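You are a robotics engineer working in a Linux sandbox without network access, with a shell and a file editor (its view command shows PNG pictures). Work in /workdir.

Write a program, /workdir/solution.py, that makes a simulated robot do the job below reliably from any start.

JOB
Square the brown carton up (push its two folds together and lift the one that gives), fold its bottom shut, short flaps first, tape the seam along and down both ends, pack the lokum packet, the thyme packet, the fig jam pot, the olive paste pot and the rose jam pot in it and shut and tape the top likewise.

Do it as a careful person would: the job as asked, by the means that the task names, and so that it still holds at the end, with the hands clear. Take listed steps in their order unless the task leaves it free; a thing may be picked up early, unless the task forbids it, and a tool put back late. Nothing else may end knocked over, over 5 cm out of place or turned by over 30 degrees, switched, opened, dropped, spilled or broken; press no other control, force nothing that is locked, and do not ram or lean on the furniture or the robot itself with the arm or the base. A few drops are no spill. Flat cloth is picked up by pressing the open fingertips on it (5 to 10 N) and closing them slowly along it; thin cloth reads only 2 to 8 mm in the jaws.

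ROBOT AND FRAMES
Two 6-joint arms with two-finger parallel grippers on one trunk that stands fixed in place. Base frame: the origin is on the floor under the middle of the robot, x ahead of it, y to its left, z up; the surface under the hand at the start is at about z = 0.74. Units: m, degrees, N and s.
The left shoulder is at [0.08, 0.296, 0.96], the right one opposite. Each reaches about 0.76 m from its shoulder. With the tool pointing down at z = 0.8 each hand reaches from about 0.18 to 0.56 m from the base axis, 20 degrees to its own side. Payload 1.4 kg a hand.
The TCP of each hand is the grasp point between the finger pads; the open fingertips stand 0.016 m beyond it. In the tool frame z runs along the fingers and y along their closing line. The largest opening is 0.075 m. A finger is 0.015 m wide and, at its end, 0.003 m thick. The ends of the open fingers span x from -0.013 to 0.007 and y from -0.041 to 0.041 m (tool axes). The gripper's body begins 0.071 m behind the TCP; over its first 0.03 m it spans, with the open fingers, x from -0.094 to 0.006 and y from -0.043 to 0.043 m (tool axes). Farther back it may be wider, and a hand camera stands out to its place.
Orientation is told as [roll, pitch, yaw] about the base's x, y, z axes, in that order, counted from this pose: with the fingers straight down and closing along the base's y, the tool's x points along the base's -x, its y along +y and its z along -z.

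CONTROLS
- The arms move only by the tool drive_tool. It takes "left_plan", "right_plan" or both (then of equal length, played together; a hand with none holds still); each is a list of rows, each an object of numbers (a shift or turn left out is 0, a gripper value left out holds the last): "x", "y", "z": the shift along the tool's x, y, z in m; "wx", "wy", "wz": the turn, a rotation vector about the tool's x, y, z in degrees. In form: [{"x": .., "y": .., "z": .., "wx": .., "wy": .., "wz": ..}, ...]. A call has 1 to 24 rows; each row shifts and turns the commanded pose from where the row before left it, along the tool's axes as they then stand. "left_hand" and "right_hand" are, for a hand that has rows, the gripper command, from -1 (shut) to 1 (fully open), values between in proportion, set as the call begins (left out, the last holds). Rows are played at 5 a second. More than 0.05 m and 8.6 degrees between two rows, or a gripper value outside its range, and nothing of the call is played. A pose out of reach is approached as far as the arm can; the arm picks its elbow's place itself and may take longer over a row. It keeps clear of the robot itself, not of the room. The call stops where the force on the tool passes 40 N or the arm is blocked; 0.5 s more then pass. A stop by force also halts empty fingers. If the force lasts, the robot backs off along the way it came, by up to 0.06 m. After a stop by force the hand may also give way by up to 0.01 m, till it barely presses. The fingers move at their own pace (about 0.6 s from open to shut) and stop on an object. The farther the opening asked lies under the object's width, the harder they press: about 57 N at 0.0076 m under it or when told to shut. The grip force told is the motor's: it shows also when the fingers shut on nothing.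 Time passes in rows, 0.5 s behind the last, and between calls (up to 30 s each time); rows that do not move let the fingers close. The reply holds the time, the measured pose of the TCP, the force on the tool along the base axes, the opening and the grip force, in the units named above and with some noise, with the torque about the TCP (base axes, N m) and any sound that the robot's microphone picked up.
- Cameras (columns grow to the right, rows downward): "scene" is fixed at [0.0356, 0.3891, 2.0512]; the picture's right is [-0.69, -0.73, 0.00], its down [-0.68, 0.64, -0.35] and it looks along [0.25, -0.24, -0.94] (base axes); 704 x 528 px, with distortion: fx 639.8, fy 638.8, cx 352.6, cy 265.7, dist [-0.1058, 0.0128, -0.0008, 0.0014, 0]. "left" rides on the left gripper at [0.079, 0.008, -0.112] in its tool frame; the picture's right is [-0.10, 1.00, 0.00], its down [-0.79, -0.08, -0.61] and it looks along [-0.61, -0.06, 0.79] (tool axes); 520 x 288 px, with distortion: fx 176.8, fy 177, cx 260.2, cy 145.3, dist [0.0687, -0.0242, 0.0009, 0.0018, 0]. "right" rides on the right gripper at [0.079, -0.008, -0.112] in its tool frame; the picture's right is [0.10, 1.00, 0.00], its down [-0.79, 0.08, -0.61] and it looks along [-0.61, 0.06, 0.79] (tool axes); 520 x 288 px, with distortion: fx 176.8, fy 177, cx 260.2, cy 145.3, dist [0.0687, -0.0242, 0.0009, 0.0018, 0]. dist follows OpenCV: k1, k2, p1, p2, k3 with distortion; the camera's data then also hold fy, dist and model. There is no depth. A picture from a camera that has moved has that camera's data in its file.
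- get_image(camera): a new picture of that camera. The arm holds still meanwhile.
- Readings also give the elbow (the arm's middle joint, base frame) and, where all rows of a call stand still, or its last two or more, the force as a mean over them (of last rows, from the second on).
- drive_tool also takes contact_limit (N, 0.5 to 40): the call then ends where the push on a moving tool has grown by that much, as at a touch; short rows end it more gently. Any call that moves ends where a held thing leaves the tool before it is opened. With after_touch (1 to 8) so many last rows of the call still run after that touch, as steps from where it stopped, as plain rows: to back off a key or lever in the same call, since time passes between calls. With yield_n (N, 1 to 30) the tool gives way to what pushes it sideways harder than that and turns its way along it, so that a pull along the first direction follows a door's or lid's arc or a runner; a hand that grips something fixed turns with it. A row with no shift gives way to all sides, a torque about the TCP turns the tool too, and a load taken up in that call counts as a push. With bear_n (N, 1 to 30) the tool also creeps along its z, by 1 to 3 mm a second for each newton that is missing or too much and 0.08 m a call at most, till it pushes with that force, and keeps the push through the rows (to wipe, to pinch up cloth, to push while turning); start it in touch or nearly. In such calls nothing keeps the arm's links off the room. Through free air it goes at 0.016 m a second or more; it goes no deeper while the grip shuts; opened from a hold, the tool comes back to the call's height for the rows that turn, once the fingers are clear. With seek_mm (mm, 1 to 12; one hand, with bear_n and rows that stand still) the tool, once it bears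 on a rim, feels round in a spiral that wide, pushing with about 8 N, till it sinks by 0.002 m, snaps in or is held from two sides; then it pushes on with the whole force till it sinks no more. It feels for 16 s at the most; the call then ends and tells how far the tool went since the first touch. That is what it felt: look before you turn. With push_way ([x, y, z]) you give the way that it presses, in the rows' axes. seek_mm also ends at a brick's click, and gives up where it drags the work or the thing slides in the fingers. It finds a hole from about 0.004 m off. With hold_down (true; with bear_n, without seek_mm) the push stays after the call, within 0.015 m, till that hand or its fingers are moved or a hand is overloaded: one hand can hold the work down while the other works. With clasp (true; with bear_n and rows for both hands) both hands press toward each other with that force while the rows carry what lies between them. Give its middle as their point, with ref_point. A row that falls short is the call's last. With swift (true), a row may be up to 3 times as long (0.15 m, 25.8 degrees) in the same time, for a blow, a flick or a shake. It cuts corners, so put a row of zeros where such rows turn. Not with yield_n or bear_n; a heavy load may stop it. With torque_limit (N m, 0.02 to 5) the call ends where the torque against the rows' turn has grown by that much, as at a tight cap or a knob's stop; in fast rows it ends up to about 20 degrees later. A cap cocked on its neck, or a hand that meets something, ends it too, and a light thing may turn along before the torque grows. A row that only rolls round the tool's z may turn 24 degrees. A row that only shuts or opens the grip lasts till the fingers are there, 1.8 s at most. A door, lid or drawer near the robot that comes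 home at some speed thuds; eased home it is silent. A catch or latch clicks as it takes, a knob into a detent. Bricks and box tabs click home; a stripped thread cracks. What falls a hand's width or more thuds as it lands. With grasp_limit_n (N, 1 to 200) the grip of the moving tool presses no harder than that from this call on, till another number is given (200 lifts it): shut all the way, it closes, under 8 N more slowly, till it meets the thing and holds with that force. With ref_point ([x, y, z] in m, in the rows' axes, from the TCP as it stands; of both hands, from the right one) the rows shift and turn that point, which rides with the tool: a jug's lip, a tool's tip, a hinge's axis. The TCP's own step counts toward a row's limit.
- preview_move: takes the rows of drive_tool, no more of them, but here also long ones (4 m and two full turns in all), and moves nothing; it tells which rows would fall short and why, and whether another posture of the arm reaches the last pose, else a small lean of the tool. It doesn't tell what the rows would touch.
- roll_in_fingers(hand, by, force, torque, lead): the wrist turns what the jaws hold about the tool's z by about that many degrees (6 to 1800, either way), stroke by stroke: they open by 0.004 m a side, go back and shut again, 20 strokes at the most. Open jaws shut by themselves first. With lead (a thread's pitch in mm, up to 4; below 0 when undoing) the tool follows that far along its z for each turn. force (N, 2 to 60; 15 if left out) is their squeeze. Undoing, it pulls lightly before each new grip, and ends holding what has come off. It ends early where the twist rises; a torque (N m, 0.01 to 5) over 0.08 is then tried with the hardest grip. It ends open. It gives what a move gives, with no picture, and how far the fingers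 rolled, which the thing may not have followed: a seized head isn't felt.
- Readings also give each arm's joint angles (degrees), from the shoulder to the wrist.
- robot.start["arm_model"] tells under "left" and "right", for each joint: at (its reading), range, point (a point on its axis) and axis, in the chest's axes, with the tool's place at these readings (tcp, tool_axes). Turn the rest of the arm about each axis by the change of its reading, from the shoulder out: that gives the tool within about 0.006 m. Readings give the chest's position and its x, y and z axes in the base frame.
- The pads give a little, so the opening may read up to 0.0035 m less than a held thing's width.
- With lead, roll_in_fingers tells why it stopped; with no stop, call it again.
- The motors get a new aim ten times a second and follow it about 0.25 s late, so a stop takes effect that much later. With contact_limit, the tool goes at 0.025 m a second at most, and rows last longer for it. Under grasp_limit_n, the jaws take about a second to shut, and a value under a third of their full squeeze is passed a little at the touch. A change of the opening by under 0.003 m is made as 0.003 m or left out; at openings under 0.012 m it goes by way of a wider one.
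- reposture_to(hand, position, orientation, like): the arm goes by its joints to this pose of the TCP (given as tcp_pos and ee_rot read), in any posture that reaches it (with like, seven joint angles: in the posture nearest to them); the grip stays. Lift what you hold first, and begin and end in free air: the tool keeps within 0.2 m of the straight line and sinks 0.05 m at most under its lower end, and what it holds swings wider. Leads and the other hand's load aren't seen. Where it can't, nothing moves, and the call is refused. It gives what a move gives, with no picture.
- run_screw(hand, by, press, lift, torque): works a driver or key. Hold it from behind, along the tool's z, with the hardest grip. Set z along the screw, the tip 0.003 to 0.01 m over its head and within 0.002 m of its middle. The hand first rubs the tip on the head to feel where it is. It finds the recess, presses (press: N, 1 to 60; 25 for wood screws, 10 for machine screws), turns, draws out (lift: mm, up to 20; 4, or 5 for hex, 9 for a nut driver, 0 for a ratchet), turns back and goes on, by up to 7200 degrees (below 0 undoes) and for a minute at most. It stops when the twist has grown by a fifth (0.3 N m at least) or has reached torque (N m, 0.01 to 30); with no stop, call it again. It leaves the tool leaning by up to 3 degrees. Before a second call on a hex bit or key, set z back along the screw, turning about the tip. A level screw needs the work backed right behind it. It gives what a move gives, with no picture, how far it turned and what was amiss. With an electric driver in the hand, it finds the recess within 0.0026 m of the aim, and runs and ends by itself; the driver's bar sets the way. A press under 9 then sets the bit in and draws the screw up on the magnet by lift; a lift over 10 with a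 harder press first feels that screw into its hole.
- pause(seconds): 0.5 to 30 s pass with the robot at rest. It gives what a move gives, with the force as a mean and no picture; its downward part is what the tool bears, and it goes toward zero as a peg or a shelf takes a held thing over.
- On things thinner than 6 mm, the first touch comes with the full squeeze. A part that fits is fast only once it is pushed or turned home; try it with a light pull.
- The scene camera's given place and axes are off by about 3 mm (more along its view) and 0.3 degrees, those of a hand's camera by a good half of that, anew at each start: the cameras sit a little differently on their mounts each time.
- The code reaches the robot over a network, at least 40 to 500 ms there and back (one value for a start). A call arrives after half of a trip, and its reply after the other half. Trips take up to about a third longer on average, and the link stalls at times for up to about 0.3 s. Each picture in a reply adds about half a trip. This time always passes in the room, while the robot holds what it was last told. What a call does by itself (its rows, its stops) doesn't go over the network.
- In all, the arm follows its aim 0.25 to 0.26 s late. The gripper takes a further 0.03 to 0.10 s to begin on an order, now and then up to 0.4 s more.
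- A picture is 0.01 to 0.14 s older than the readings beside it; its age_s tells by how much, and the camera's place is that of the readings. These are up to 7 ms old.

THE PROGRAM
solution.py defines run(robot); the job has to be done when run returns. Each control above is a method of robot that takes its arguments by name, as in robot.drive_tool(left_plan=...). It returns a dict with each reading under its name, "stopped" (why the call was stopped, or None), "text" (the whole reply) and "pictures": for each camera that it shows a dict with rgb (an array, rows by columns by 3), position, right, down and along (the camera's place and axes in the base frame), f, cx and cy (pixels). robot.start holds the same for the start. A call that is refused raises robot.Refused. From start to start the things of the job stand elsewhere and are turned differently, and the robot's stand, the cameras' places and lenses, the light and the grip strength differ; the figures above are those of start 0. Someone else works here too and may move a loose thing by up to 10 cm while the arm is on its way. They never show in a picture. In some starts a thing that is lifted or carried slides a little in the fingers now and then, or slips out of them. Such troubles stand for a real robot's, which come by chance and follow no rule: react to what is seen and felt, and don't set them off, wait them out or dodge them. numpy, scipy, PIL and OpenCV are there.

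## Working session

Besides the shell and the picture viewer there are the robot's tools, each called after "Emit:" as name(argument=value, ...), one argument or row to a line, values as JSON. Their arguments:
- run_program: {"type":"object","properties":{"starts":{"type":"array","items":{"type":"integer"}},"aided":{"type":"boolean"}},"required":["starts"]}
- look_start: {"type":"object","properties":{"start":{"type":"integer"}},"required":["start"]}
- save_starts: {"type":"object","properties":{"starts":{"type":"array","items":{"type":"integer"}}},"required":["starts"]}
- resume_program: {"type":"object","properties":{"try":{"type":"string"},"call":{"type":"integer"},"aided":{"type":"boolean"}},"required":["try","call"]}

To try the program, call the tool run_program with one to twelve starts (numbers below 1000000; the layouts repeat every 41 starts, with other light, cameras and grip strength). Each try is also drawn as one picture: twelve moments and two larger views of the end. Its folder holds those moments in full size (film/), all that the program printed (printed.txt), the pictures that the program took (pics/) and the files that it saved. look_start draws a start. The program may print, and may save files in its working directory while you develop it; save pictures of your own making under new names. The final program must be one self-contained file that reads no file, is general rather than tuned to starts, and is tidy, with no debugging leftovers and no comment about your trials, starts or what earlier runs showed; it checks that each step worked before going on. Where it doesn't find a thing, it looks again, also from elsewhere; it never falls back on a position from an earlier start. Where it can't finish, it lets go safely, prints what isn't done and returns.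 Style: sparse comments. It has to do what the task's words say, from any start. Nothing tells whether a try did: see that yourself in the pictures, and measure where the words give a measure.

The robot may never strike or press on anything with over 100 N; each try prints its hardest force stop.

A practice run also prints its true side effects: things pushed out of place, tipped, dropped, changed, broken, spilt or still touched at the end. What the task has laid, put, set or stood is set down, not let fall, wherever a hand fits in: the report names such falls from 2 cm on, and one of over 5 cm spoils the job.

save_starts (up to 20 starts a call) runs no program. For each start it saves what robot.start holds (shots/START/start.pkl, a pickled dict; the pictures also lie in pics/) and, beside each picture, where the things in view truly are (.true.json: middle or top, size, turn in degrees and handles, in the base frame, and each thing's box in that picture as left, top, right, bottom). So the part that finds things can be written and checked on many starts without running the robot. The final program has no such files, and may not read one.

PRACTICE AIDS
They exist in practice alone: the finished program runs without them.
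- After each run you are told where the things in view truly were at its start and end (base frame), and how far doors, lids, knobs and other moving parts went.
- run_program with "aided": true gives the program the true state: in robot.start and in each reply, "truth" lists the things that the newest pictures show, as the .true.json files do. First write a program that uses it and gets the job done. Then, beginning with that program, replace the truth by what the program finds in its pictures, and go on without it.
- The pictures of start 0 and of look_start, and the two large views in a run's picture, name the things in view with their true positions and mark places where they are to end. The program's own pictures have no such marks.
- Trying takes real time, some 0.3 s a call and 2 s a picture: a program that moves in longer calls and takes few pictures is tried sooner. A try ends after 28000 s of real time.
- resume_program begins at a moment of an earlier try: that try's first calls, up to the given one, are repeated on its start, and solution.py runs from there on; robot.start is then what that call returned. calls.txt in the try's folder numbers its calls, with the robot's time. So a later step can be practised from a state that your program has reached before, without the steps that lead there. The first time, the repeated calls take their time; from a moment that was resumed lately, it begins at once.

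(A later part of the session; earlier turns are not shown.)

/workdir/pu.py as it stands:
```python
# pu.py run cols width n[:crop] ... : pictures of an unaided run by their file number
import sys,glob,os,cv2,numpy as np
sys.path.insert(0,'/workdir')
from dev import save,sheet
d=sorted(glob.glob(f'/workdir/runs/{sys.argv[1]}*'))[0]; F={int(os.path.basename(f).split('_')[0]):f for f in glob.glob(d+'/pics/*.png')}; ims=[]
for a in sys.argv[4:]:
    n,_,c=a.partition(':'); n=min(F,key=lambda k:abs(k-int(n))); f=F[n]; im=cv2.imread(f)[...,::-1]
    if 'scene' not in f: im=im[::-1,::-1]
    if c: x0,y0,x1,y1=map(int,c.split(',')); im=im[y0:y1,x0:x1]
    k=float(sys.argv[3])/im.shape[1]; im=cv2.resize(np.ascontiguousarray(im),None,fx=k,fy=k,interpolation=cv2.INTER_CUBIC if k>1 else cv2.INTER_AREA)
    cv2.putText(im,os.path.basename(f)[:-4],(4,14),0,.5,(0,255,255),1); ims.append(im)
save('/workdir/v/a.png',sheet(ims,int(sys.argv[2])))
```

```bash
cd /workdir && awk 'NR>150' runs/096_start5044/calls.txt | cut -c1-60 | awk '{printf "%s | ", $0; if (NR%4==0) print ""}' | cut -c1-260 | head -90
```

```text
151 290.5 s drive_tool | 152 291.7 s drive_tool | 153 294.1 s drive_tool | 154 296.6 s drive_tool | 
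155 298.1 s drive_tool | 156 299.9 s drive_tool | 157 301.6 s drive_tool | 158 304.4 s drive_tool | 
159 307.6 s drive_tool | 160 311.1 s drive_tool | 161 314.6 s drive_tool | 162 319.8 s drive_tool | 
163 322.8 s drive_tool | 164 323.2 s get_image | 165 323.6 s get_image | 166 324.1 s get_image | 
167 329.0 s drive_tool | 168 333.0 s drive_tool | 169 337.4 s drive_tool | 170 341.6 s drive_tool | 
171 341.9 s get_image | 172 342.5 s get_image | 173 343.1 s get_image | 174 344.8 s drive_tool | 
175 346.0 s drive_tool | 176 347.9 s drive_tool | 177 349.7 s drive_tool | 178 351.4 s drive_tool | 
179 354.8 s drive_tool | 180 356.0 s drive_tool | 181 357.3 s drive_tool | 182 359.1 s drive_tool | 
183 361.6 s drive_tool | 184 362.0 s get_image | 185 362.5 s get_image | 186 363.1 s get_image | 
187 369.3 s drive_tool | 188 372.9 s drive_tool | 189 373.2 s get_image | 190 373.7 s get_image | 
191 374.1 s get_image | 192 376.5 s drive_tool | 193 379.8 s drive_tool | 194 380.9 s drive_tool | 
195 382.2 s drive_tool | 196 383.5 s drive_tool | 197 384.7 s drive_tool | 198 385.8 s drive_tool | 
199 386.2 s get_image | 200 386.7 s get_image | 201 387.2 s get_image | 202 390.2 s drive_tool | 
203 393.8 s drive_tool | 204 396.6 s drive_tool | 205 397.7 s drive_tool | 206 398.7 s drive_tool | 
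207 399.8 s drive_tool | 208 400.8 s drive_tool | 209 416.7 s pause | 210 419.9 s drive_tool | 
211 420.3 s get_image | 212 420.8 s get_image | 213 421.3 s get_image | 214 424.9 s drive_tool | 
215 425.2 s get_image | 216 425.7 s get_image | 217 426.3 s get_image | 218 428.8 s drive_tool | 
219 432.1 s drive_tool | 220 433.1 s drive_tool | 221 434.2 s drive_tool | 222 436.1 s drive_tool | 
223 437.5 s drive_tool | 224 441.6 s drive_tool | 225 445.4 s drive_tool | 226 448.1 s drive_tool | 
227 451.0 s drive_tool | 228 452.0 s drive_tool | 229 453.1 s drive_tool | 230 454.1 s drive_tool | 
231 455.2 s drive_tool | 232 456.3 s drive_tool | 233 457.3 s drive_tool | 234 473.2 s pause | 
235 476.3 s drive_tool | 236 476.7 s get_image | 237 477.2 s get_image | 238 477.7 s get_image | 
239 481.0 s drive_tool | 240 482.8 s drive_tool | 241 484.2 s drive_tool | 242 488.3 s drive_tool | 
243 491.9 s drive_tool | 244 495.1 s drive_tool | 245 495.5 s get_image | 246 496.1 s get_image | 
247 496.6 s get_image | 248 498.9 s drive_tool | 249 502.3 s drive_tool | 250 503.4 s drive_tool | 
251 505.0 s drive_tool | 252 506.6 s drive_tool | 253 508.3 s drive_tool | 254 509.4 s drive_tool | 
255 510.7 s drive_tool | 256 512.5 s drive_tool | 257 514.0 s drive_tool | 258 514.3 s get_image | 
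259 514.9 s get_image | 260 518.8 s drive_tool | 261 522.1 s drive_tool | 262 527.8 s drive_tool | 
263 528.2 s get_image | 264 528.7 s get_image | 265 530.9 s drive_tool | 266 532.1 s drive_tool | 
267 533.3 s drive_tool | 268 535.5 s drive_tool | 269 540.9 s drive_tool | 270 541.2 s get_image | 
271 541.7 s get_image | 272 544.2 s drive_tool | 273 546.6 s drive_tool | 274 550.3 s drive_tool | 
275 552.1 s pause | 276 553.8 s drive_tool | 277 555.6 s drive_tool | 278 557.3 s drive_tool | 
279 557.6 s get_image | 280 558.2 s get_image | 281 562.6 s drive_tool | 282 563.0 s get_image | 
283 563.6 s get_image | 284 565.6 s drive_tool | 285 566.6 s drive_tool | 286 567.9 s drive_tool | 
287 569.1 s drive_tool | 288 570.3 s drive_tool | 289 571.4 s drive_tool | 290 572.5 s drive_tool | 
291 573.7 s drive_tool | 292 575.9 s drive_tool | 293 579.5 s drive_tool | 294 583.1 s drive_tool | 
295 590.0 s pause | 296 592.9 s drive_tool | 297 593.2 s get_image | 298 593.7 s get_image | 
299 598.4 s drive_tool | 300 598.8 s get_image | 301 599.2 s get_image | 302 601.7 s drive_tool | 
303 604.1 s drive_tool | 304 609.5 s drive_tool | 305 622.4 s pause | 306 624.5 s drive_tool | 
307 626.4 s drive_tool | 308 628.0 s drive_tool | 309 628.3 s get_image | 310 628.8 s get_image | 
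311 634.2 s drive_tool | 312 634.6 s get_image | 313 635.1 s get_image | 314 637.4 s drive_tool | 
315 638.6 s drive_tool | 316 639.9 s drive_tool | 317 641.1 s drive_tool | 318 643.1 s drive_tool | 
319 644.4 s drive_tool | 320 646.8 s drive_tool | 321 649.2 s drive_tool | 322 654.7 s drive_tool | 
323 655.0 s get_image | 324 655.6 s get_image | 325 658.6 s drive_tool | 326 659.0 s get_image | 
327 659.6 s get_image | 328 664.3 s drive_tool | 329 668.3 s drive_tool | 330 668.7 s get_image | 
331 671.2 s drive_tool | 332 673.4 s drive_tool | 333 674.6 s drive_tool | 334 676.1 s drive_tool | 
335 677.3 s drive_tool | 336 678.3 s drive_tool | 337 680.0 s drive_tool | 338 681.8 s drive_tool | 
339 683.5 s drive_tool | 340 684.7 s drive_tool | 341 686.8 s drive_tool | 342 689.0 s drive_tool | 
343 691.0 s drive_tool | 344 693.0 s drive_tool | 345 695.5 s drive_tool | 346 698.1 s drive_tool | 
347 699.3 s drive_tool | 348 700.3 s drive_tool | 349 702.9 s drive_tool | 350 705.5 s drive_tool | 
351 708.3 s drive_tool | 352 710.5 s drive_tool | 353 713.2 s drive_tool | 354 715.6 s drive_tool | 
355 717.9 s drive_tool | 356 720.3 s drive_tool | 357 722.8 s drive_tool | 358 725.6 s drive_tool | 
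359 727.9 s drive_tool | 360 729.8 s drive_tool | 361 731.6 s drive_tool | 362 733.9 s drive_tool | 
363 736.6 s drive_tool | 364 738.5 s drive_tool | 365 741.1 s drive_tool | 366 743.2 s drive_tool | 
367 744.4 s drive_tool | 368 745.5 s drive_tool | 369 746.6 s drive_tool | 370 748.2 s drive_tool | 
371 749.6 s drive_tool | 372 750.9 s drive_tool | 373 752.1 s drive_tool | 374 753.1 s drive_tool | 
375 754.3 s drive_tool | 376 756.2 s drive_tool | 377 758.4 s drive_tool | 378 759.7 s drive_tool | 
379 762.6 s drive_tool | 380 764.9 s drive_tool | 381 768.5 s drive_tool | 382 772.0 s drive_tool | 
383 774.5 s drive_tool | 384 778.9 s drive_tool | 385 783.1 s drive_tool | 386 787.4 s drive_tool | 
387 789.0 s drive_tool | 388 790.2 s drive_tool | 389 791.5 s drive_tool | 390 793.5 s drive_tool | 
391 795.2 s drive_tool | 392 796.2 s reposture_to | 393 800.1 s drive_tool | 394 804.0 s drive_tool | 
395 804.3 s get_image | 396 804.9 s get_image | 397 810.6 s drive_tool | 398 811.0 s get_image | 
399 811.5 s get_image | 400 817.6 s drive_tool | 401 817.9 s get_image | 402 818.4 s get_image | 
403 822.5 s drive_tool | 404 823.0 s get_image | 405 823.6 s get_image | 406 826.6 s drive_tool | 
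407 828.5 s drive_tool | 408 829.7 s drive_tool | 409 831.5 s drive_tool | 410 836.6 s drive_tool | 
411 837.8 s drive_tool | 412 841.7 s drive_tool | 413 842.2 s get_image | 414 842.7 s get_image | 
415 848.7 s drive_tool | 416 849.0 s get_image | 417 849.5 s get_image | 418 855.7 s drive_tool | 
419 856.0 s get_image | 420 856.5 s get_image | 421 860.9 s drive_tool | 422 861.3 s get_image | 
423 861.8 s get_image | 424 865.0 s drive_tool | 425 866.9 s drive_tool | 426 868.1 s drive_tool | 
427 870.0 s drive_tool | 428 875.0 s drive_tool | 429 876.3 s drive_tool | 430 880.1 s drive_tool | 
431 880.5 s get_image | 432 881.0 s get_image | 433 887.3 s drive_tool | 434 887.6 s get_image | 
435 888.2 s get_image | 436 894.4 s drive_tool | 437 894.7 s get_image | 438 895.2 s get_image | 
439 899.5 s drive_tool | 440 899.9 s get_image | 441 900.5 s get_image | 442 903.8 s drive_tool | 
443 905.7 s drive_tool | 444 906.9 s drive_tool | 445 908.8 s drive_tool | 446 913.8 s drive_tool | 
447 915.0 s drive_tool | 448 918.9 s drive_tool | 449 919.2 s get_image | 450 919.8 s get_image | 
451 925.7 s drive_tool | 452 926.0 s get_image | 453 926.5 s get_image | 454 932.7 s drive_tool | 
455 933.0 s get_image | 456 933.5 s get_image | 457 938.0 s drive_tool | 458 938.4 s get_image | 
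459 938.9 s get_image | 460 942.3 s drive_tool | 461 944.2 s drive_tool | 462 945.5 s drive_tool | 
463 947.3 s drive_tool | 464 952.4 s drive_tool | 465 953.6 s drive_tool | 
```

```bash
cd /workdir && ls runs/096_start5044/pics | grep png | tail -50 | tr '\n' ' '; python pu.py 096_start5044 4 440 299 300 308 309 311 312 322 323 325 326 329 394 395 397 398 401
```

```text
303_left.png 311_scene.png 312_left.png 314_scene.png 315_left.png 330_scene.png 331_left.png 333_scene.png 334_left.png 342_scene.png 343_left.png 345_scene.png 346_right.png 356_scene.png 357_left.png 359_scene.png 360_left.png 363_right.png 431_scene.png 432_left.png 434_scene.png 435_left.png 437_scene.png 438_left.png 440_scene.png 441_left.png 449_scene.png 450_left.png 452_scene.png 453_left.png 455_scene.png 456_left.png 458_scene.png 459_left.png 467_scene.png 468_left.png 470_scene.png 471_left.png 473_scene.png 474_left.png 476_scene.png 477_left.png 485_scene.png 486_left.png 488_scene.png 489_left.png 491_scene.png 492_left.png 494_scene.png 495_left.png 
```

View /workdir/v/a.png

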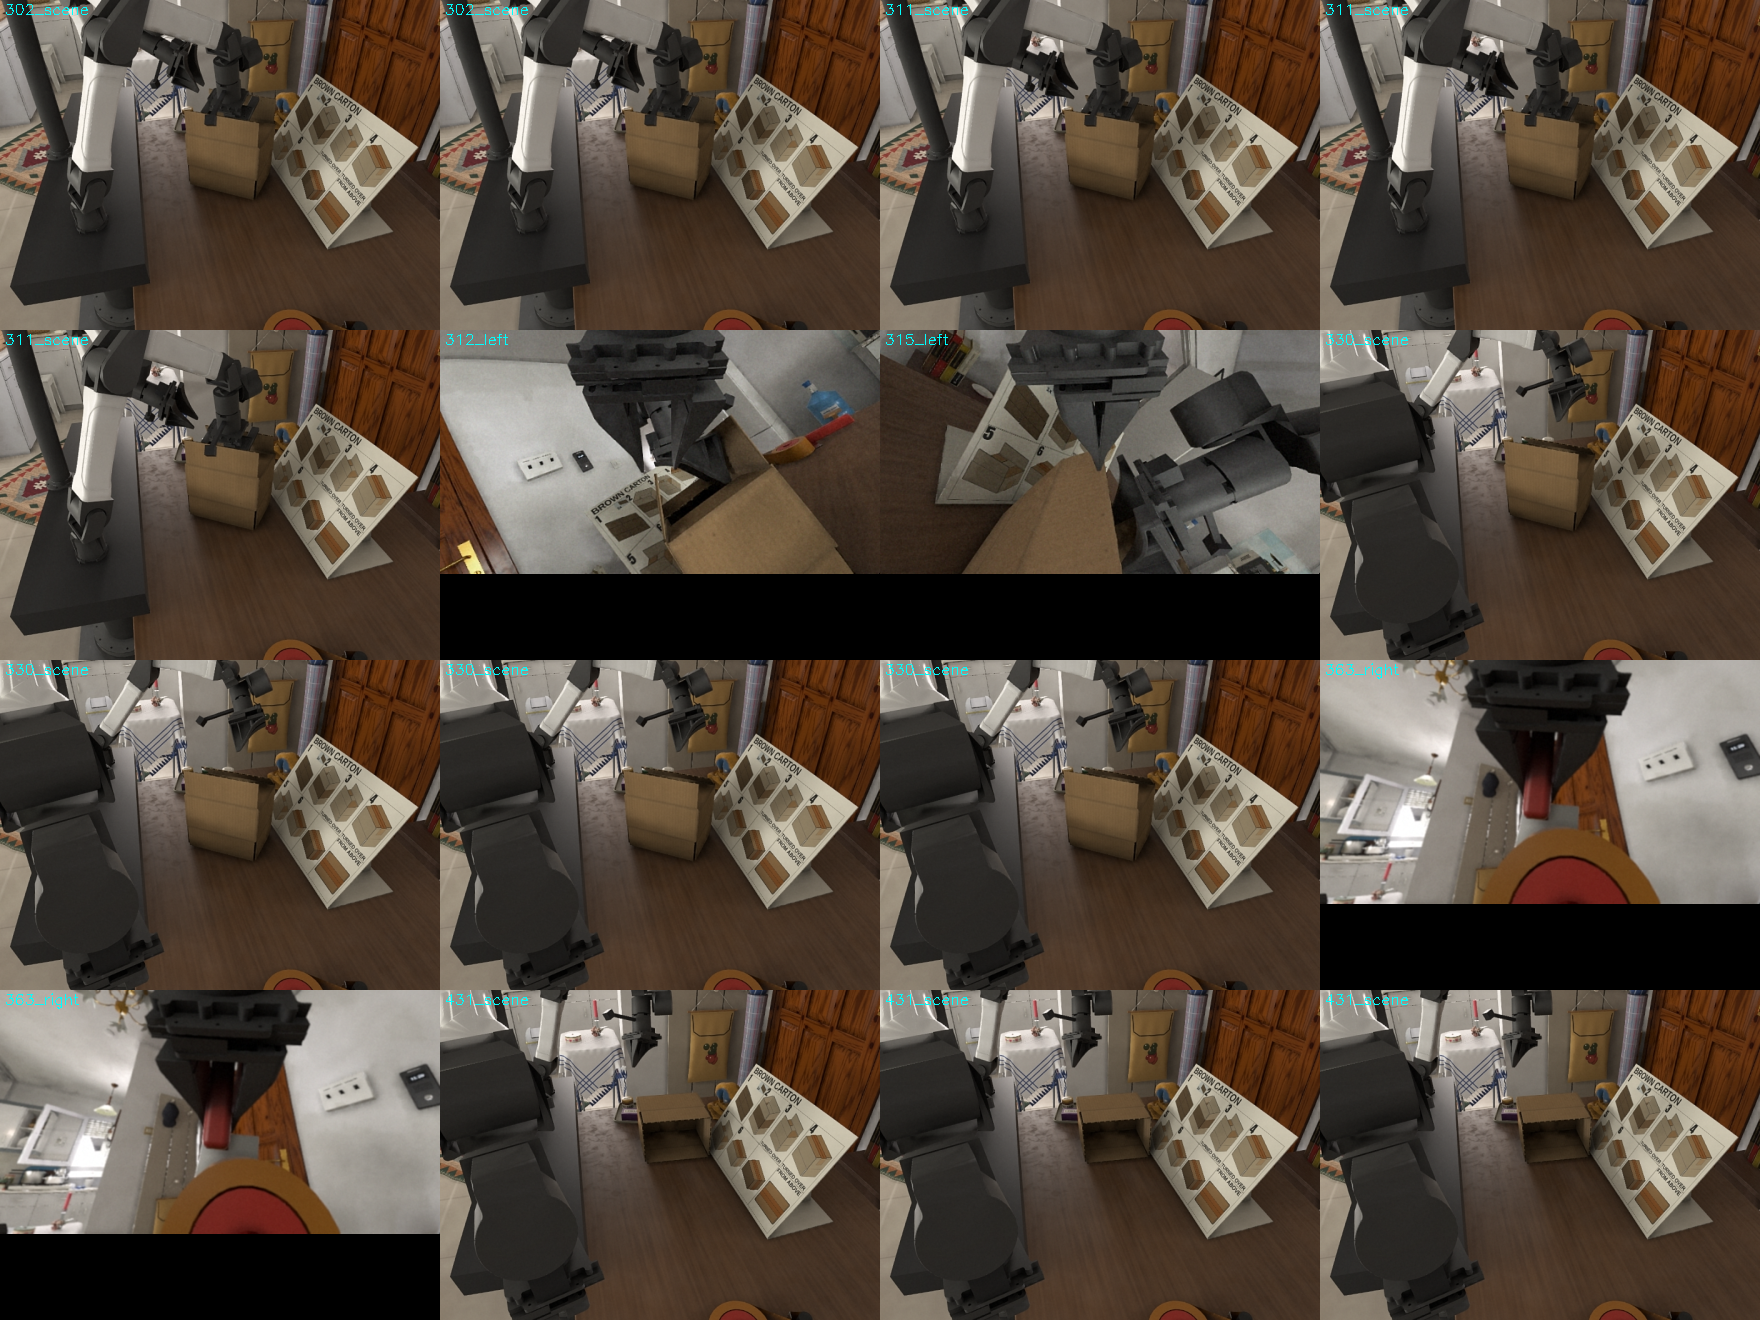

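```bash
cd /workdir && python pu.py 096_start5044 4 440 333 334 342 343 345 346 356 357 359 360 363 431 432 435 438 441; ls runs/096_start5044/film; head -c 1500 runs/096_start5044/pics/363_right.json
```

```text
00_0s.png
01_77s.png
02_208s.png
03_320s.png
04_473s.png
05_558s.png
06_659s.png
07_818s.png
08_856s.png
09_888s.png
10_926s.png
11_954s.png
{"position": [0.5141, -0.3116, 1.0819], "right": [-0.8419, 0.5353, -0.0695], "down": [-0.2747, -0.3139, 0.9088], "along": [0.4647, 0.7842, 0.4113], "f": 176.8, "cx": 260.2, "cy": 145.3, "fy": 177.0, "dist": [0.0687, -0.0242, 0.0009, 0.0018, 0], "model": "radial", "age_s": 0.023}
```

View /workdir/v/a.png

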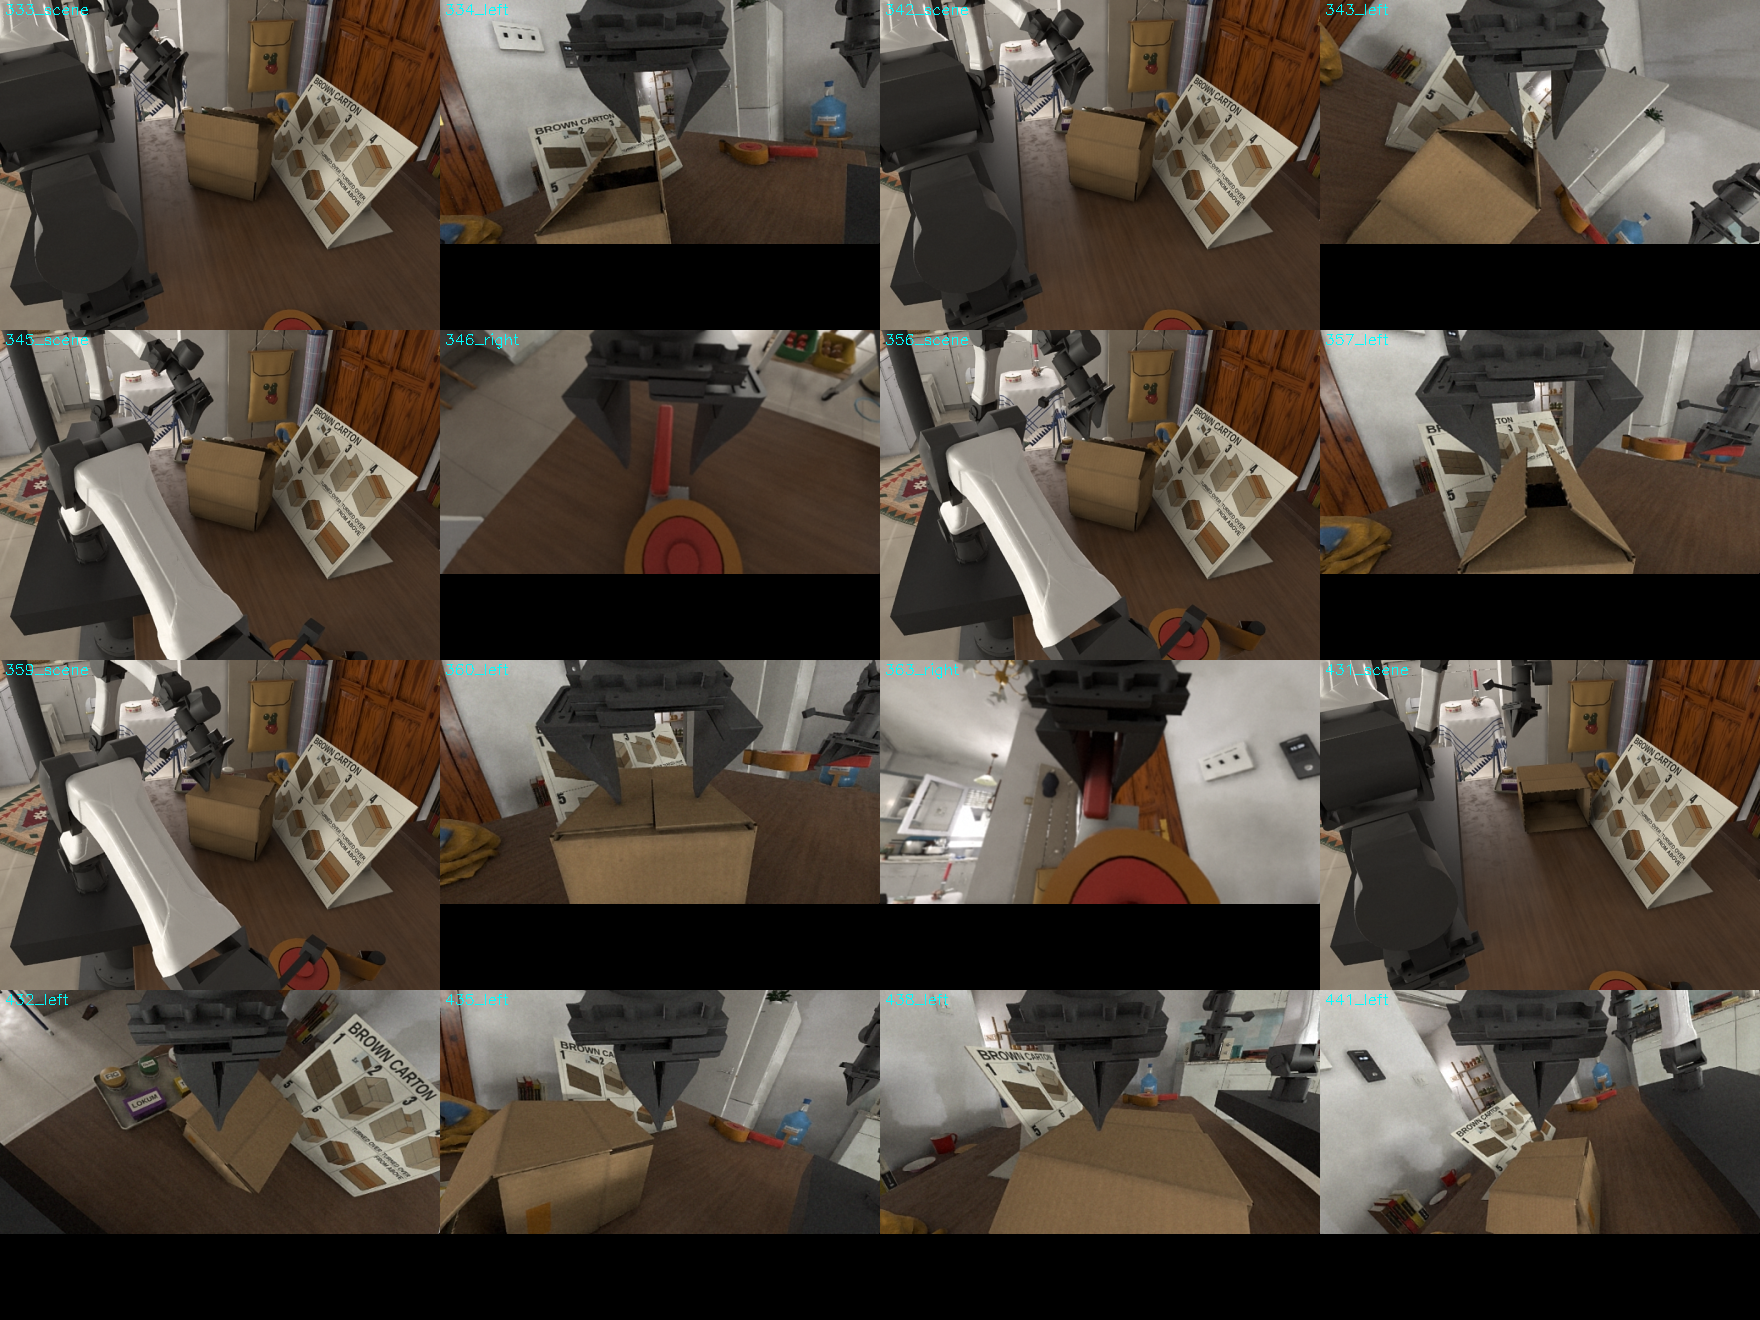

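```bash
cd /workdir && cat devjob.py stub.py harness.py lq.sh
```

```text
from harness import *
import carton_old as O, inspect
def who(): return '/'.join(f.function for f in inspect.stack(0)[::-1] if f.filename.endswith(('steps.py','table.py')) and f.function[0]!='<')
def true_carton(job,pred,fresh=None):
    T={k[13:]:t for k,t in job.robot.truth.items() if k.startswith('brown carton') and (fresh is None or t['n']>=fresh)}
    c=job.old; pts={}
    for k,t in T.items():
        w=k.split()
        if not w: pts['front']=t['centre']
        elif w[-1]=='wall': pts[w[0]]=t['centre']; c.angle=180-t['now'] if w[0]=='back' else t['now']
        elif w[-1]=='flap': pts[w[0],w[1]]=t['centre']; c.flaps[w[0],w[1]]=t['now']
    if len(pts)<3: return None
    P=O.Carton(Pose(),c.angle,c.flaps).plates(); A=np.array([P[k][0].p for k in pts]); B=np.array(list(pts.values()))
    R=Rotation.align_vectors(B-B.mean(0),A-A.mean(0))[0].as_matrix(); c.pose=Pose(B.mean(0)-R@A.mean(0),R); s=R[2,1]
    job.tilt=np.degrees(np.arccos(min(1,abs(s if abs(s)>.7 else R[2,2])))); job.high=c.pose.p[2]
    if abs(s)<.7 and abs(R[2,0])>.7:
        job.tilt=np.degrees(np.arccos(abs(R[2,0]))); return Carton('tipped',[*c.pose.p[:2],pred.place[2]+wrap(heading(R[:,1])-90-pred.place[2],180),c.angle,90,90,90,90])
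    if abs(s)<.7: return Carton('lying',[*c.pose.p[:2],pred.place[2]+wrap(heading(R[:,1])-pred.place[2]),c.angle,0,0,0,0])
    end='top' if s>0 else 'bottom'
    new=Carton('sealed' if s>0 else 'open',[*c.pose.p[:2],pred.place[2]+wrap(heading(R[:,0])+90-pred.place[2],180),180-c.angle if s>0 else c.angle,0,0,0,0])
    P=c.plates(); return new.but(**{w:c.flaps[min(O.WALLS,key=lambda o:np.linalg.norm((P[o][0].p-new.hinge(w).p)[:2])),end] for w in WALLS})
def cs(c): return '-' if c is None else f"{c.stance[0]}{xyw(c.place)} {c.angle:.0f}"+('' if c.stance=='lying' else ' '+','.join(f'{a:.0f}' for a in c.flaps.values()))
def true_place(job,name):
    t=job.robot.truth.get({'tray':'cream gift tray','tape gun':'red tape gun'}.get(name,name))
    return t and 'centre' in t and (V(*t['centre'][:2],t['yaw']),t['n'])
_choose=Worker.choose
def choose(s,hand,options,aims,width=0,space=None,**k):
    r=_choose(s,hand,options,aims,width,space,**k)
    if r is None and inspect.stack(0)[1].function=='approach':
        space=space or s.space(skip=['carton']); o=max(options,key=lambda o:s.margin(hand,aims(o),width,space)); out=[]
        for a in aims(o):
            c=space.clearance(s.balls(hand,pose_of(a),width)); c[FINGERTIPS]=9; out.append((round(s.arms[hand].room(pose_of(a))),mm(c.min()),int(c.argmin())))
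        w=min(aims(o),key=lambda a:s.arms[hand].room(pose_of(a))); msg=f'choose {o} {out} {s.arms[hand].solve(pose_of(w)).round()}'; log(msg)
        if isinstance(s,Dry): print('  ',msg)
    return r
def cmd_gap(s):
    B={h:arm_balls(Arm(h),solve(h,a.sent)[0],hand_balls(a.width)) for h,a in s.arms.items()}
    L,R=B['left'],B['right']; d=np.linalg.norm(L[:,None,:3]-R[:,:3],axis=2)-L[:,None,3]-R[:,3]
    return (mm(d.min()),*map(int,np.unravel_index(d.argmin(),d.shape)))
Worker.choose=choose
SEED=0
class Dev(Job):
    crutch=False
    def __init__(s,robot):
        super().__init__(robot); s.old=O.Carton(Pose())
    def see(s,*cameras,loose=()):
        pred=s.carton; n0=s.robot.n+1; views=s.views(*cameras); true=true_carton(s,pred,n0)
        found=find_carton(views,[pred,*s.or_else],loose); SEES.append(dict(ns=[v.n for v in views],pred=(pred.stance,pred.state),true=true and (true.stance,true.state),loose=loose,who=who(),or_else=[(c.stance,c.state) for c in s.or_else]))
        if found is None:
            log('see BAD none',who().split('/')[-1],cs(true),'pred',cs(pred))
            if not (s.crutch and true): raise Trouble('the carton is not as expected')
        s.carton,s.or_else=found or true,[]
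        if true is None: return log('see',who().split('/')[-1],cs(s.carton),'no truth')
        d=s.carton.state-true.state; bad=np.hypot(*d[:2])>.012 or (abs(d[2:])*(np.minimum(s.carton.state,true.state)[2:]<V(999,999,999,78,999,78))>V(4,7,11,14,11,14)).any() or true.stance!=s.carton.stance
        log('see',who().split('/')[-1],cs(true),'err',mm(d[:2]),d[2:4].round(),'BAD '+cs(s.carton) if bad else '',f'tilt {s.tilt:.0f}' if s.tilt>3 else '')
        if bad and s.crutch:
            s.carton=true
    def look_over(s,*a):
        super().look_over(*a); log('over',cs(s.carton),'true',cs(true_carton(s,s.carton,s.robot.n-1)))
    spy=()
    def move(s,hand,*aims,**k):
        r=super().move(hand,*aims,**k); f=inspect.stack(0)[1]
        if f.function in s.spy: s.views('scene'); log('spy',f.lineno,hand,cs(true_carton(s,s.carton,s.robot.n)),'tip',mm(s.carton.frame.inv()@s.arms[hand].tip))
        return r
    drops=()
    def take_good(s,name,*a):
        super().take_good(name,*a)
        if isinstance(s.drops,int) and s.drops: s.drops=tuple(np.random.default_rng(int(1e6*s.rear)).choice(['thy','lok','fig','ros','oli'],s.drops,False,[.14,.14,.24,.24,.24]))
        if name[:3] not in s.drops or name in s.__dict__.setdefault('dropped',[]): return
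        s.dropped.append(name); rng=np.random.default_rng(int(1e4*s.front+1e6*s.rear)+len(s.dropped)+SEED); p0=s.left.aim.pose; space=s.space('left')
        for k in range(3000):
            p=p0.p+(V(*s.pack_spot[:2],0)-p0.p)*V(1,1,0)*rng.uniform(.0,.6)+V(*rng.normal(0,.02,2),rng.uniform(0,.08))
            a=rng.uniform(0,360); goal=Pose(p,turn(rng.uniform(45,100)*V(cosd(a),sind(a),0))@p0.R)
            if s.margin('left',[goal],.075,space)>12 and p[0]>s.front+.09: break
        s.travel('left',goal); log('DROP',name,mm(p)); s.left.carries=0; s.rig.jaws('left',.075); s.robot.pause(seconds=2); s.left.carries=1
        raise Slipped('dropped on purpose')
    misslot=False
    def stow(s,name):
        k=int(1e6*s.rear)%3 if s.misslot and name[0]=='l' else 0; old=SLOTS[name]
        if k: SLOTS[name]=(.029,-.004); log('MISSLOT',k)
        try: super().stow(name)
        finally: SLOTS[name]=old
        if k==2: s.packed=()
        log('packed',mm(s.packed[-2:]))
    def recover(s):
        super().recover(); log('recovered')
    def approach(s,hand,options,*a,**k):
        r=super().approach(hand,options,*a,**k)
        if len(options)>1: log('opt',who().split('/')[-1],np.round(r,2).tolist())
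        return r
    def locate(s,name,hand,*a,**k):
        super().locate(name,hand,*a,**k); t=true_place(s,name)
        if t:
            d=s.places[name]-t[0]; d[2]=0 if 'pot' in name else wrap(d[2],360 if 'gun' in name else 180); bad=np.hypot(*d[:2])>.015 or abs(d[2])>8
            log('loc',name[:5],xyw(t[0]),'err',xyw(d),'BAD' if bad else '','' if t[1]>=s.robot.n-1 else 'old')
            if bad and s.crutch and t[1]>=s.robot.n-1: s.places[name]=t[0]
        else: log('loc',name[:5],xyw(s.places[name]))
    def follow(s,speed=.04,drag=0,**ways):
        if not (len(s.held['right']) and 'right' in ways): return super().follow(speed,drag,**ways)
        for a in ways['right']:
            super().follow(speed,drag,right=[a]); F=s.carton.frame.inv()
            log('roll',mm(F@a.pose@a.at)[1:],mm(F@s.right.pose@a.at),mm(F.R@s.bias['right'])[1:],(F.R@s.right.aim.force).round(1)[1:],s.rig.reply['text'].count('rip')-s.rig.reply['text'].count('grip'))
    def note(s,*w):
        if w[0]=='sweep':
            F=s.carton.frame.inv()
            return log('swp',w[1],*[f"{h[0]}{mm(F.R@(s.arms[h].tip-a.pose@TIP))}{(F.R@s.arms[h].aim.force).round().astype(int).tolist()}".replace(' ','') for h,a in w[2].items()],'gap',cmd_gap(s))
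        if w[0]=='trouble':
            s.views('scene','left','right'); finish()
            return log('RETRY',w[1],'/'.join(f'{f.name}:{f.lineno}' for f in traceback.extract_tb(w[1].__traceback__)[1:]),s.carton and cs(true_carton(s,s.carton,s.robot.n-2)),[(k,mm(t['centre']),t.get('yaw'),t.get('tilt')) for k,t in s.robot.truth.items() if k.endswith(tuple(v[0] for v in s.taken.values())) and 'centre' in t])
        if w[0] in ('chosen','carry'): return log(*w)
        if w[0] in ('lie','refit'):
            t=s.robot.truth.get(w[1],{}); c=V(*t.get('centre',(0,0,0))); tr=f"true {mm(c)} tilt {t.get('tilt')} yaw {t.get('yaw')} {'' if t.get('n',0)>=s.robot.n-2 else 'old'}"
            if w[0]=='refit': return log('refit',xyw(s.places[w[1]]-c*V(1,1,0)),tr)
            return log('lie',w[1][:5],'spot',mm((w[2]-c)[:2]),w[3],xyw(w[4]-c*V(1,1,0)),np.round(w[5],2),tr)
        if w[0]=='tips':
            F=s.carton.frame.inv(); s.views('scene'); c=true_carton(s,s.carton,s.robot.n)
            return log('tips',w[1],*[f"{h[0]}{mm(F@a.pose@a.aim.at)}{(F.R@a.felt).round(1).tolist()}".replace(' ','') for h,a in s.arms.items()],cs(c)[:18],round(s.tilt),mm(s.high-TABLE))
        w=[round(1000*float(x),1) if isinstance(x,float) else x for x in w]
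        if w[0] in('put','left'):
            s.views('left'); t=s.robot.truth.get(w[1]); w+=[mm(s.carton.frame.inv()@t['centre']),t.get('tilt'),'tip',mm(s.carton.frame.inv()@s.left.pose@HOLD)] if t and 'centre' in t else []
        elif w[0].startswith('gun'):
            s.views('scene','right'); t=s.robot.truth.get('red tape gun'); F=s.carton.frame.inv(); G=s.right.pose@TAPING_GRIP.inv()
            w+=['roller',mm(F@G@ROLLER),'off',t and mm(F.R@(t['centre']-G.p)),cs(true_carton(s,s.carton,s.robot.n-1))]
        elif w[0] in('crease','hanging'):
            s.views('scene'); w+=[cs(true_carton(s,s.carton,s.robot.n)),round(s.tilt)]
        log('note',*w)
class Dry(Job):
    def __init__(s,robot):
        super().__init__(robot)
        for a in s.arms.values(): a.calibrate(np.r_[0,.5,0,3,0,-1,np.zeros(2),.008,np.zeros(8)]); a.restart()
    def see(s,*a,**k): pass
    def locate(s,*a,**k): pass
    def look_over(s,*a,**k): s.or_else=[]
    def pin(s): super().pin(); return True
STEPS=['look_round','clear_tray','square_up','fold_bottom_shorts','fold_longs','tape','turn_over','pack','fold_top_shorts','fold_longs','tape','put_back']
def play(robot,last=11,cls=Dev):
    resume,first=None,0
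    if robot.start['time']>1:
        def gap(f):
            j=pickle.load(open(f,'rb'))[0]
            return max(abs(j.arms[h].q-np.delete(robot.start[h+'_joint angles'],2)).max() for h in SIDE)
        f=min(sorted(glob.glob('/workdir/runs/0[5-9]*/state_[0-9]*.pkl')+glob.glob('/workdir/runs/[1-9]*/state_[0-9]*.pkl'))[::-1][:150],key=gap); assert gap(f)<1.5,(f,gap(f))
        k=f.split('state_')[1][:-4]; resume,first=(f.split('/')[-2],k),int(k)+1
    job=begin(robot,cls,resume); job.or_else=[]; job.taken={}; job.lost={}; job.lies={}; job.failed=[]; job.tried=Pose()
    if resume: job.plan_spots()
    job.robot.job=job
    if resume: VIEWS[:]=[None]*40
    def go():
        for k in range(first,last+1):
            if k==7:
                for name in SLOTS:
                    try: job.do(partial(job.pack_good,name))
                    except Trouble as e:
                        if not job.drops: raise
                        log('GAVE UP',name,e); job.do(job.recover)
            else: job.do(getattr(job,STEPS[k]))
            if k==0:
                for sh,v in zip(SHOTS,VIEWS): sh['pose']=v.pose
                VIEWS[:]=[None]*40; v=None
                log('front',mm(job.front),'rear',mm(job.rear),'flat',xyw(job.carton.place),cs(true_carton(job,job.carton)))
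            if cls is Dev: checkpoint(job,k)
            finish()
    guarded(go)
import sys; sys.path.insert(0,'/workdir')
from devjob import *
def run(robot): play(robot)
import sys, resource, pickle, glob, time, traceback, re, os
from steps import *
np.set_printoptions(precision=3,suppress=True,linewidth=200)
class Tap:
    """counts calls, logs stops and sounds, keeps the truth"""
    def __init__(s,r): s.r=r; s.n=0; s.start=r.start; s.Refused=r.Refused; s.truth={}; s.t=0; s.note(r.start)
    def note(s,out):
        s.t=out.get('time',s.t)
        for t in out.get('truth',[]): s.truth[t['name']]=dict(t,n=s.n)
    def __getattr__(s,k):
        if k.startswith('__'): raise AttributeError(k)
        f=getattr(s.r,k)
        def g(**a):
            try: out=f(**a)
            except s.Refused as e: log('REFUSED',k,str(e)[:200]); raise
            s.n+=1; s.note(out)
            if s.__dict__.get('job') and k=='drive_tool':
                for h in s.job.taken: log('  w',h[0],out[h+'_gripper_width'],out[h+'_grip_force'],mm(out[h+'_tcp_pos']),len(a.get(h+'_plan',[])))
            if out.get('stopped'): log('  STOP',out['stopped'][:130])
            ex=[l for l in out.get('text','').split('\n') if l and not l.startswith(('time','left_','right_','chest','left joints','right joints','truth','stopped','stops so','picture','scene','left:','right:'))]
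            if ex and k!='get_image': log('  TXT',' | '.join(ex)[:200],*([sys.modules['devjob'].cmd_gap(s.job)] if 'other arm' in ex[0] and s.__dict__.get('job') else []))
            return out
        return g
TAP=[None]
def log(*a):
    with open('log.txt','a') as f: print(f'#{TAP[0].n}',*a,file=f)
def mm(v): return np.round(np.asarray(v)*1000).astype(int).tolist()
def xyw(x): return None if x is None else '(%.0f %.0f %.1f)'%tuple(np.asarray(x)*V(1000,1000,1))
SHOTS=[]; SEES=[]; VIEWS=[]
_view=Eyes.view
def view(self,camera,picture=None):
    v=_view(self,camera,picture); tap=TAP[0]
    if tap:
        if len(VIEWS)<40: VIEWS.append(v)
        v.n=tap.n; SHOTS.append(dict(n=tap.n,camera=camera,pose=v.pose,joints=v.joints,wood=dict(self.wood),f=v.f,centre=v.centre,lens=v.lens,
            balls=np.vstack([arm_balls(a,a.joints,hand_balls(a.width)) for a in self.rig.arms.values()]),truth={k:t for k,t in tap.truth.items() if t['n']==tap.n}))
    return v
Eyes.view=view
def load_views(run,ns=None):
    d=sorted(glob.glob(f'/workdir/runs/{run}*'))[0]; out=[]
    S=pickle.load(open(d+'/shots.pkl','rb')); F=sorted(glob.glob(d+'/pics/*.png'),key=lambda f:int(os.path.basename(f).split('_')[0]))[-len(S):]
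    for s,f in zip(S,F):
        assert s['camera'] in f,(s['n'],f)
        if ns is not None and s['n'] not in ns: continue
        rgb=cv2.imread(f)[...,::-1].copy()
        v=View(s['camera'],dict(rgb=rgb,f=s['f'][0],fy=s['f'][1],cx=s['centre'][0],cy=s['centre'][1],dist=s['lens']),s['pose'],s['balls'],s['wood']); v.joints,v.n,v.truth=s['joints'],s['n'],s['truth']; out.append(v)
    return out
def checkpoint(job,name):
    tap=job.robot; job.robot=job.rig.robot=None; reply,job.rig.reply=job.rig.reply,None; lk,job.lookouts=job.lookouts,None
    pickle.dump((job,tap.n,tap.truth),open(f'state_{name}.pkl','wb')); job.robot=job.rig.robot=tap; job.rig.reply=reply; job.lookouts=lk
    log(f'== {name} t={tap.t:.0f} cpu={time.process_time():.0f} real={time.time()-T0:.0f} rss={resource.getrusage(0).ru_maxrss//1024}')
def restore(run,name):
    return pickle.load(open(sorted(glob.glob(f'/workdir/runs/{run}*'))[0]+f'/state_{name}.pkl','rb'))
T0=time.time()
def begin(robot,cls,resume=None):
    tap=TAP[0]=Tap(robot)
    if not resume: return cls(tap)
    job,tap.n,tap.truth=restore(*resume); job.__class__=cls; job.robot=job.rig.robot=tap; job.rig.reply=robot.start
    job.lookouts={hand:lookouts(hand,job.eyes.mounts[hand]) for hand in SIDE}
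    return job
def finish(): pickle.dump(SHOTS,open('shots.pkl','wb')); pickle.dump(SEES,open('sees.pkl','wb'))
def guarded(f):
    try: f()
    except Exception as e: log('EXC',traceback.format_exc()[-900:]); print('EXC',repr(e)[:100])
    finish()
#!/bin/bash
# lq.sh run [tail]: only what went wrong, then the last lines
for d in runs/$1*; do echo "--- $d $(grep -E '==' $d/log.txt | awk '{printf "%s:%s ",$3,substr($1,2)}') $(grep -E '==' $d/log.txt | tail -1 | cut -d' ' -f4-)"
grep -E 'BAD|STOP|REFUSED|TXT|choose|RETRY' $d/log.txt | grep -v -E 'heard: (rip|snap)(, (rip|snap))*$' | sed 's/err \[/[/; s/  */ /g' | cut -c1-${W:-130} | head -${N:-12}
if grep -q -E 'EXC|GAVE' $d/log.txt; then echo ...; grep -v -e '^    ' -e Traceback -e '^$' -e ' roll ' -e '  w ' -e 'harness.py' -e 'devjob.py' -e 'heard: rip$' $d/log.txt | tail -${2:-8} | sed 's/err \[/[/; s/  */ /g; s/ File "\/workdir\// /; s/", line / /' | cut -c1-${W:-130}; fi; done
```

```bash
cd /workdir && ls runs/096_start6015/pics | grep png | sort -n | awk -F_ '$1>480' | tr '\n' ' ' | sed 's/.png//g' | cut -c1-2500; grep pause runs/096_start6015/calls.txt
```

```text
483_scene 484_left 485_right 496_scene 497_left 499_scene 500_left 502_scene 503_right 518_scene 519_left 520_right 523_scene 524_left 525_right 536_scene 537_left 539_scene 540_left 542_scene 543_right 554_scene 555_left 556_right 559_scene 560_left 561_right 572_scene 573_left 575_scene 576_left 578_scene 579_right 592_scene 593_left 594_right 602_scene 603_left 607_scene 608_left 609_right 620_scene 621_left 623_scene 624_left 626_scene 627_right 641_scene 642_left 643_right 646_scene 647_left 648_right 659_scene 660_left 662_scene 663_left 665_scene 666_right 681_scene 682_left 683_right 686_scene 687_left 688_right 699_scene 700_left 702_scene 703_left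 705_scene 706_right 719_scene 720_left 721_right 724_scene 725_left 726_right 737_scene 738_left 740_scene 741_left 743_scene 744_right 755_scene 756_left 757_right 765_scene 766_left 770_scene 771_left 772_right 783_scene 784_left 786_scene 787_left 789_scene 790_right 801_scene 802_left 803_right 806_scene 807_left 808_right 819_scene 820_left 822_scene 823_left 825_scene 826_right 841_scene 842_left 843_right 846_scene 847_left 848_right 859_scene 860_left 862_scene 863_left 865_scene 866_right 881_scene 882_left 883_right 886_scene 887_left 888_right 899_scene 900_left 902_scene 903_left 905_scene 906_right 921_scene 922_left 923_right 931_scene 932_left 936_scene 937_left 938_right 949_scene 950_left 952_scene 953_left 955_scene 956_right 967_scene 968_left 969_right 972_scene 973_left 974_right 985_scene 986_left 988_scene 989_left 991_scene 992_right 1004_scene 1005_left 1006_right 1009_scene 1010_left 1011_right 1022_scene 1023_left 1025_scene 1026_left 1028_scene 1029_right 1042_scene 1043_left 1044_right 1047_scene 1048_left 1049_right 1060_scene 1061_left 1063_scene 1064_left 1066_scene 1067_right 1080_scene 1081_left 1082_right 
161 272.3 s pause
185 319.1 s pause
226 387.3 s pause
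246 420.5 s pause
256 450.9 s pause
444 747.7 s pause
484 796.8 s pause
520 843.0 s pause
558 890.5 s pause
607 967.1 s pause
647 1016.5 s pause
685 1064.6 s pause
721 1111.2 s pause
767 1183.3 s pause
807 1233.4 s pause
847 1284.2 s pause
887 1333.7 s pause
933 1406.5 s pause
970 1454.3 s pause
1008 1502.2 s pause
1046 1551.0 s pause
```

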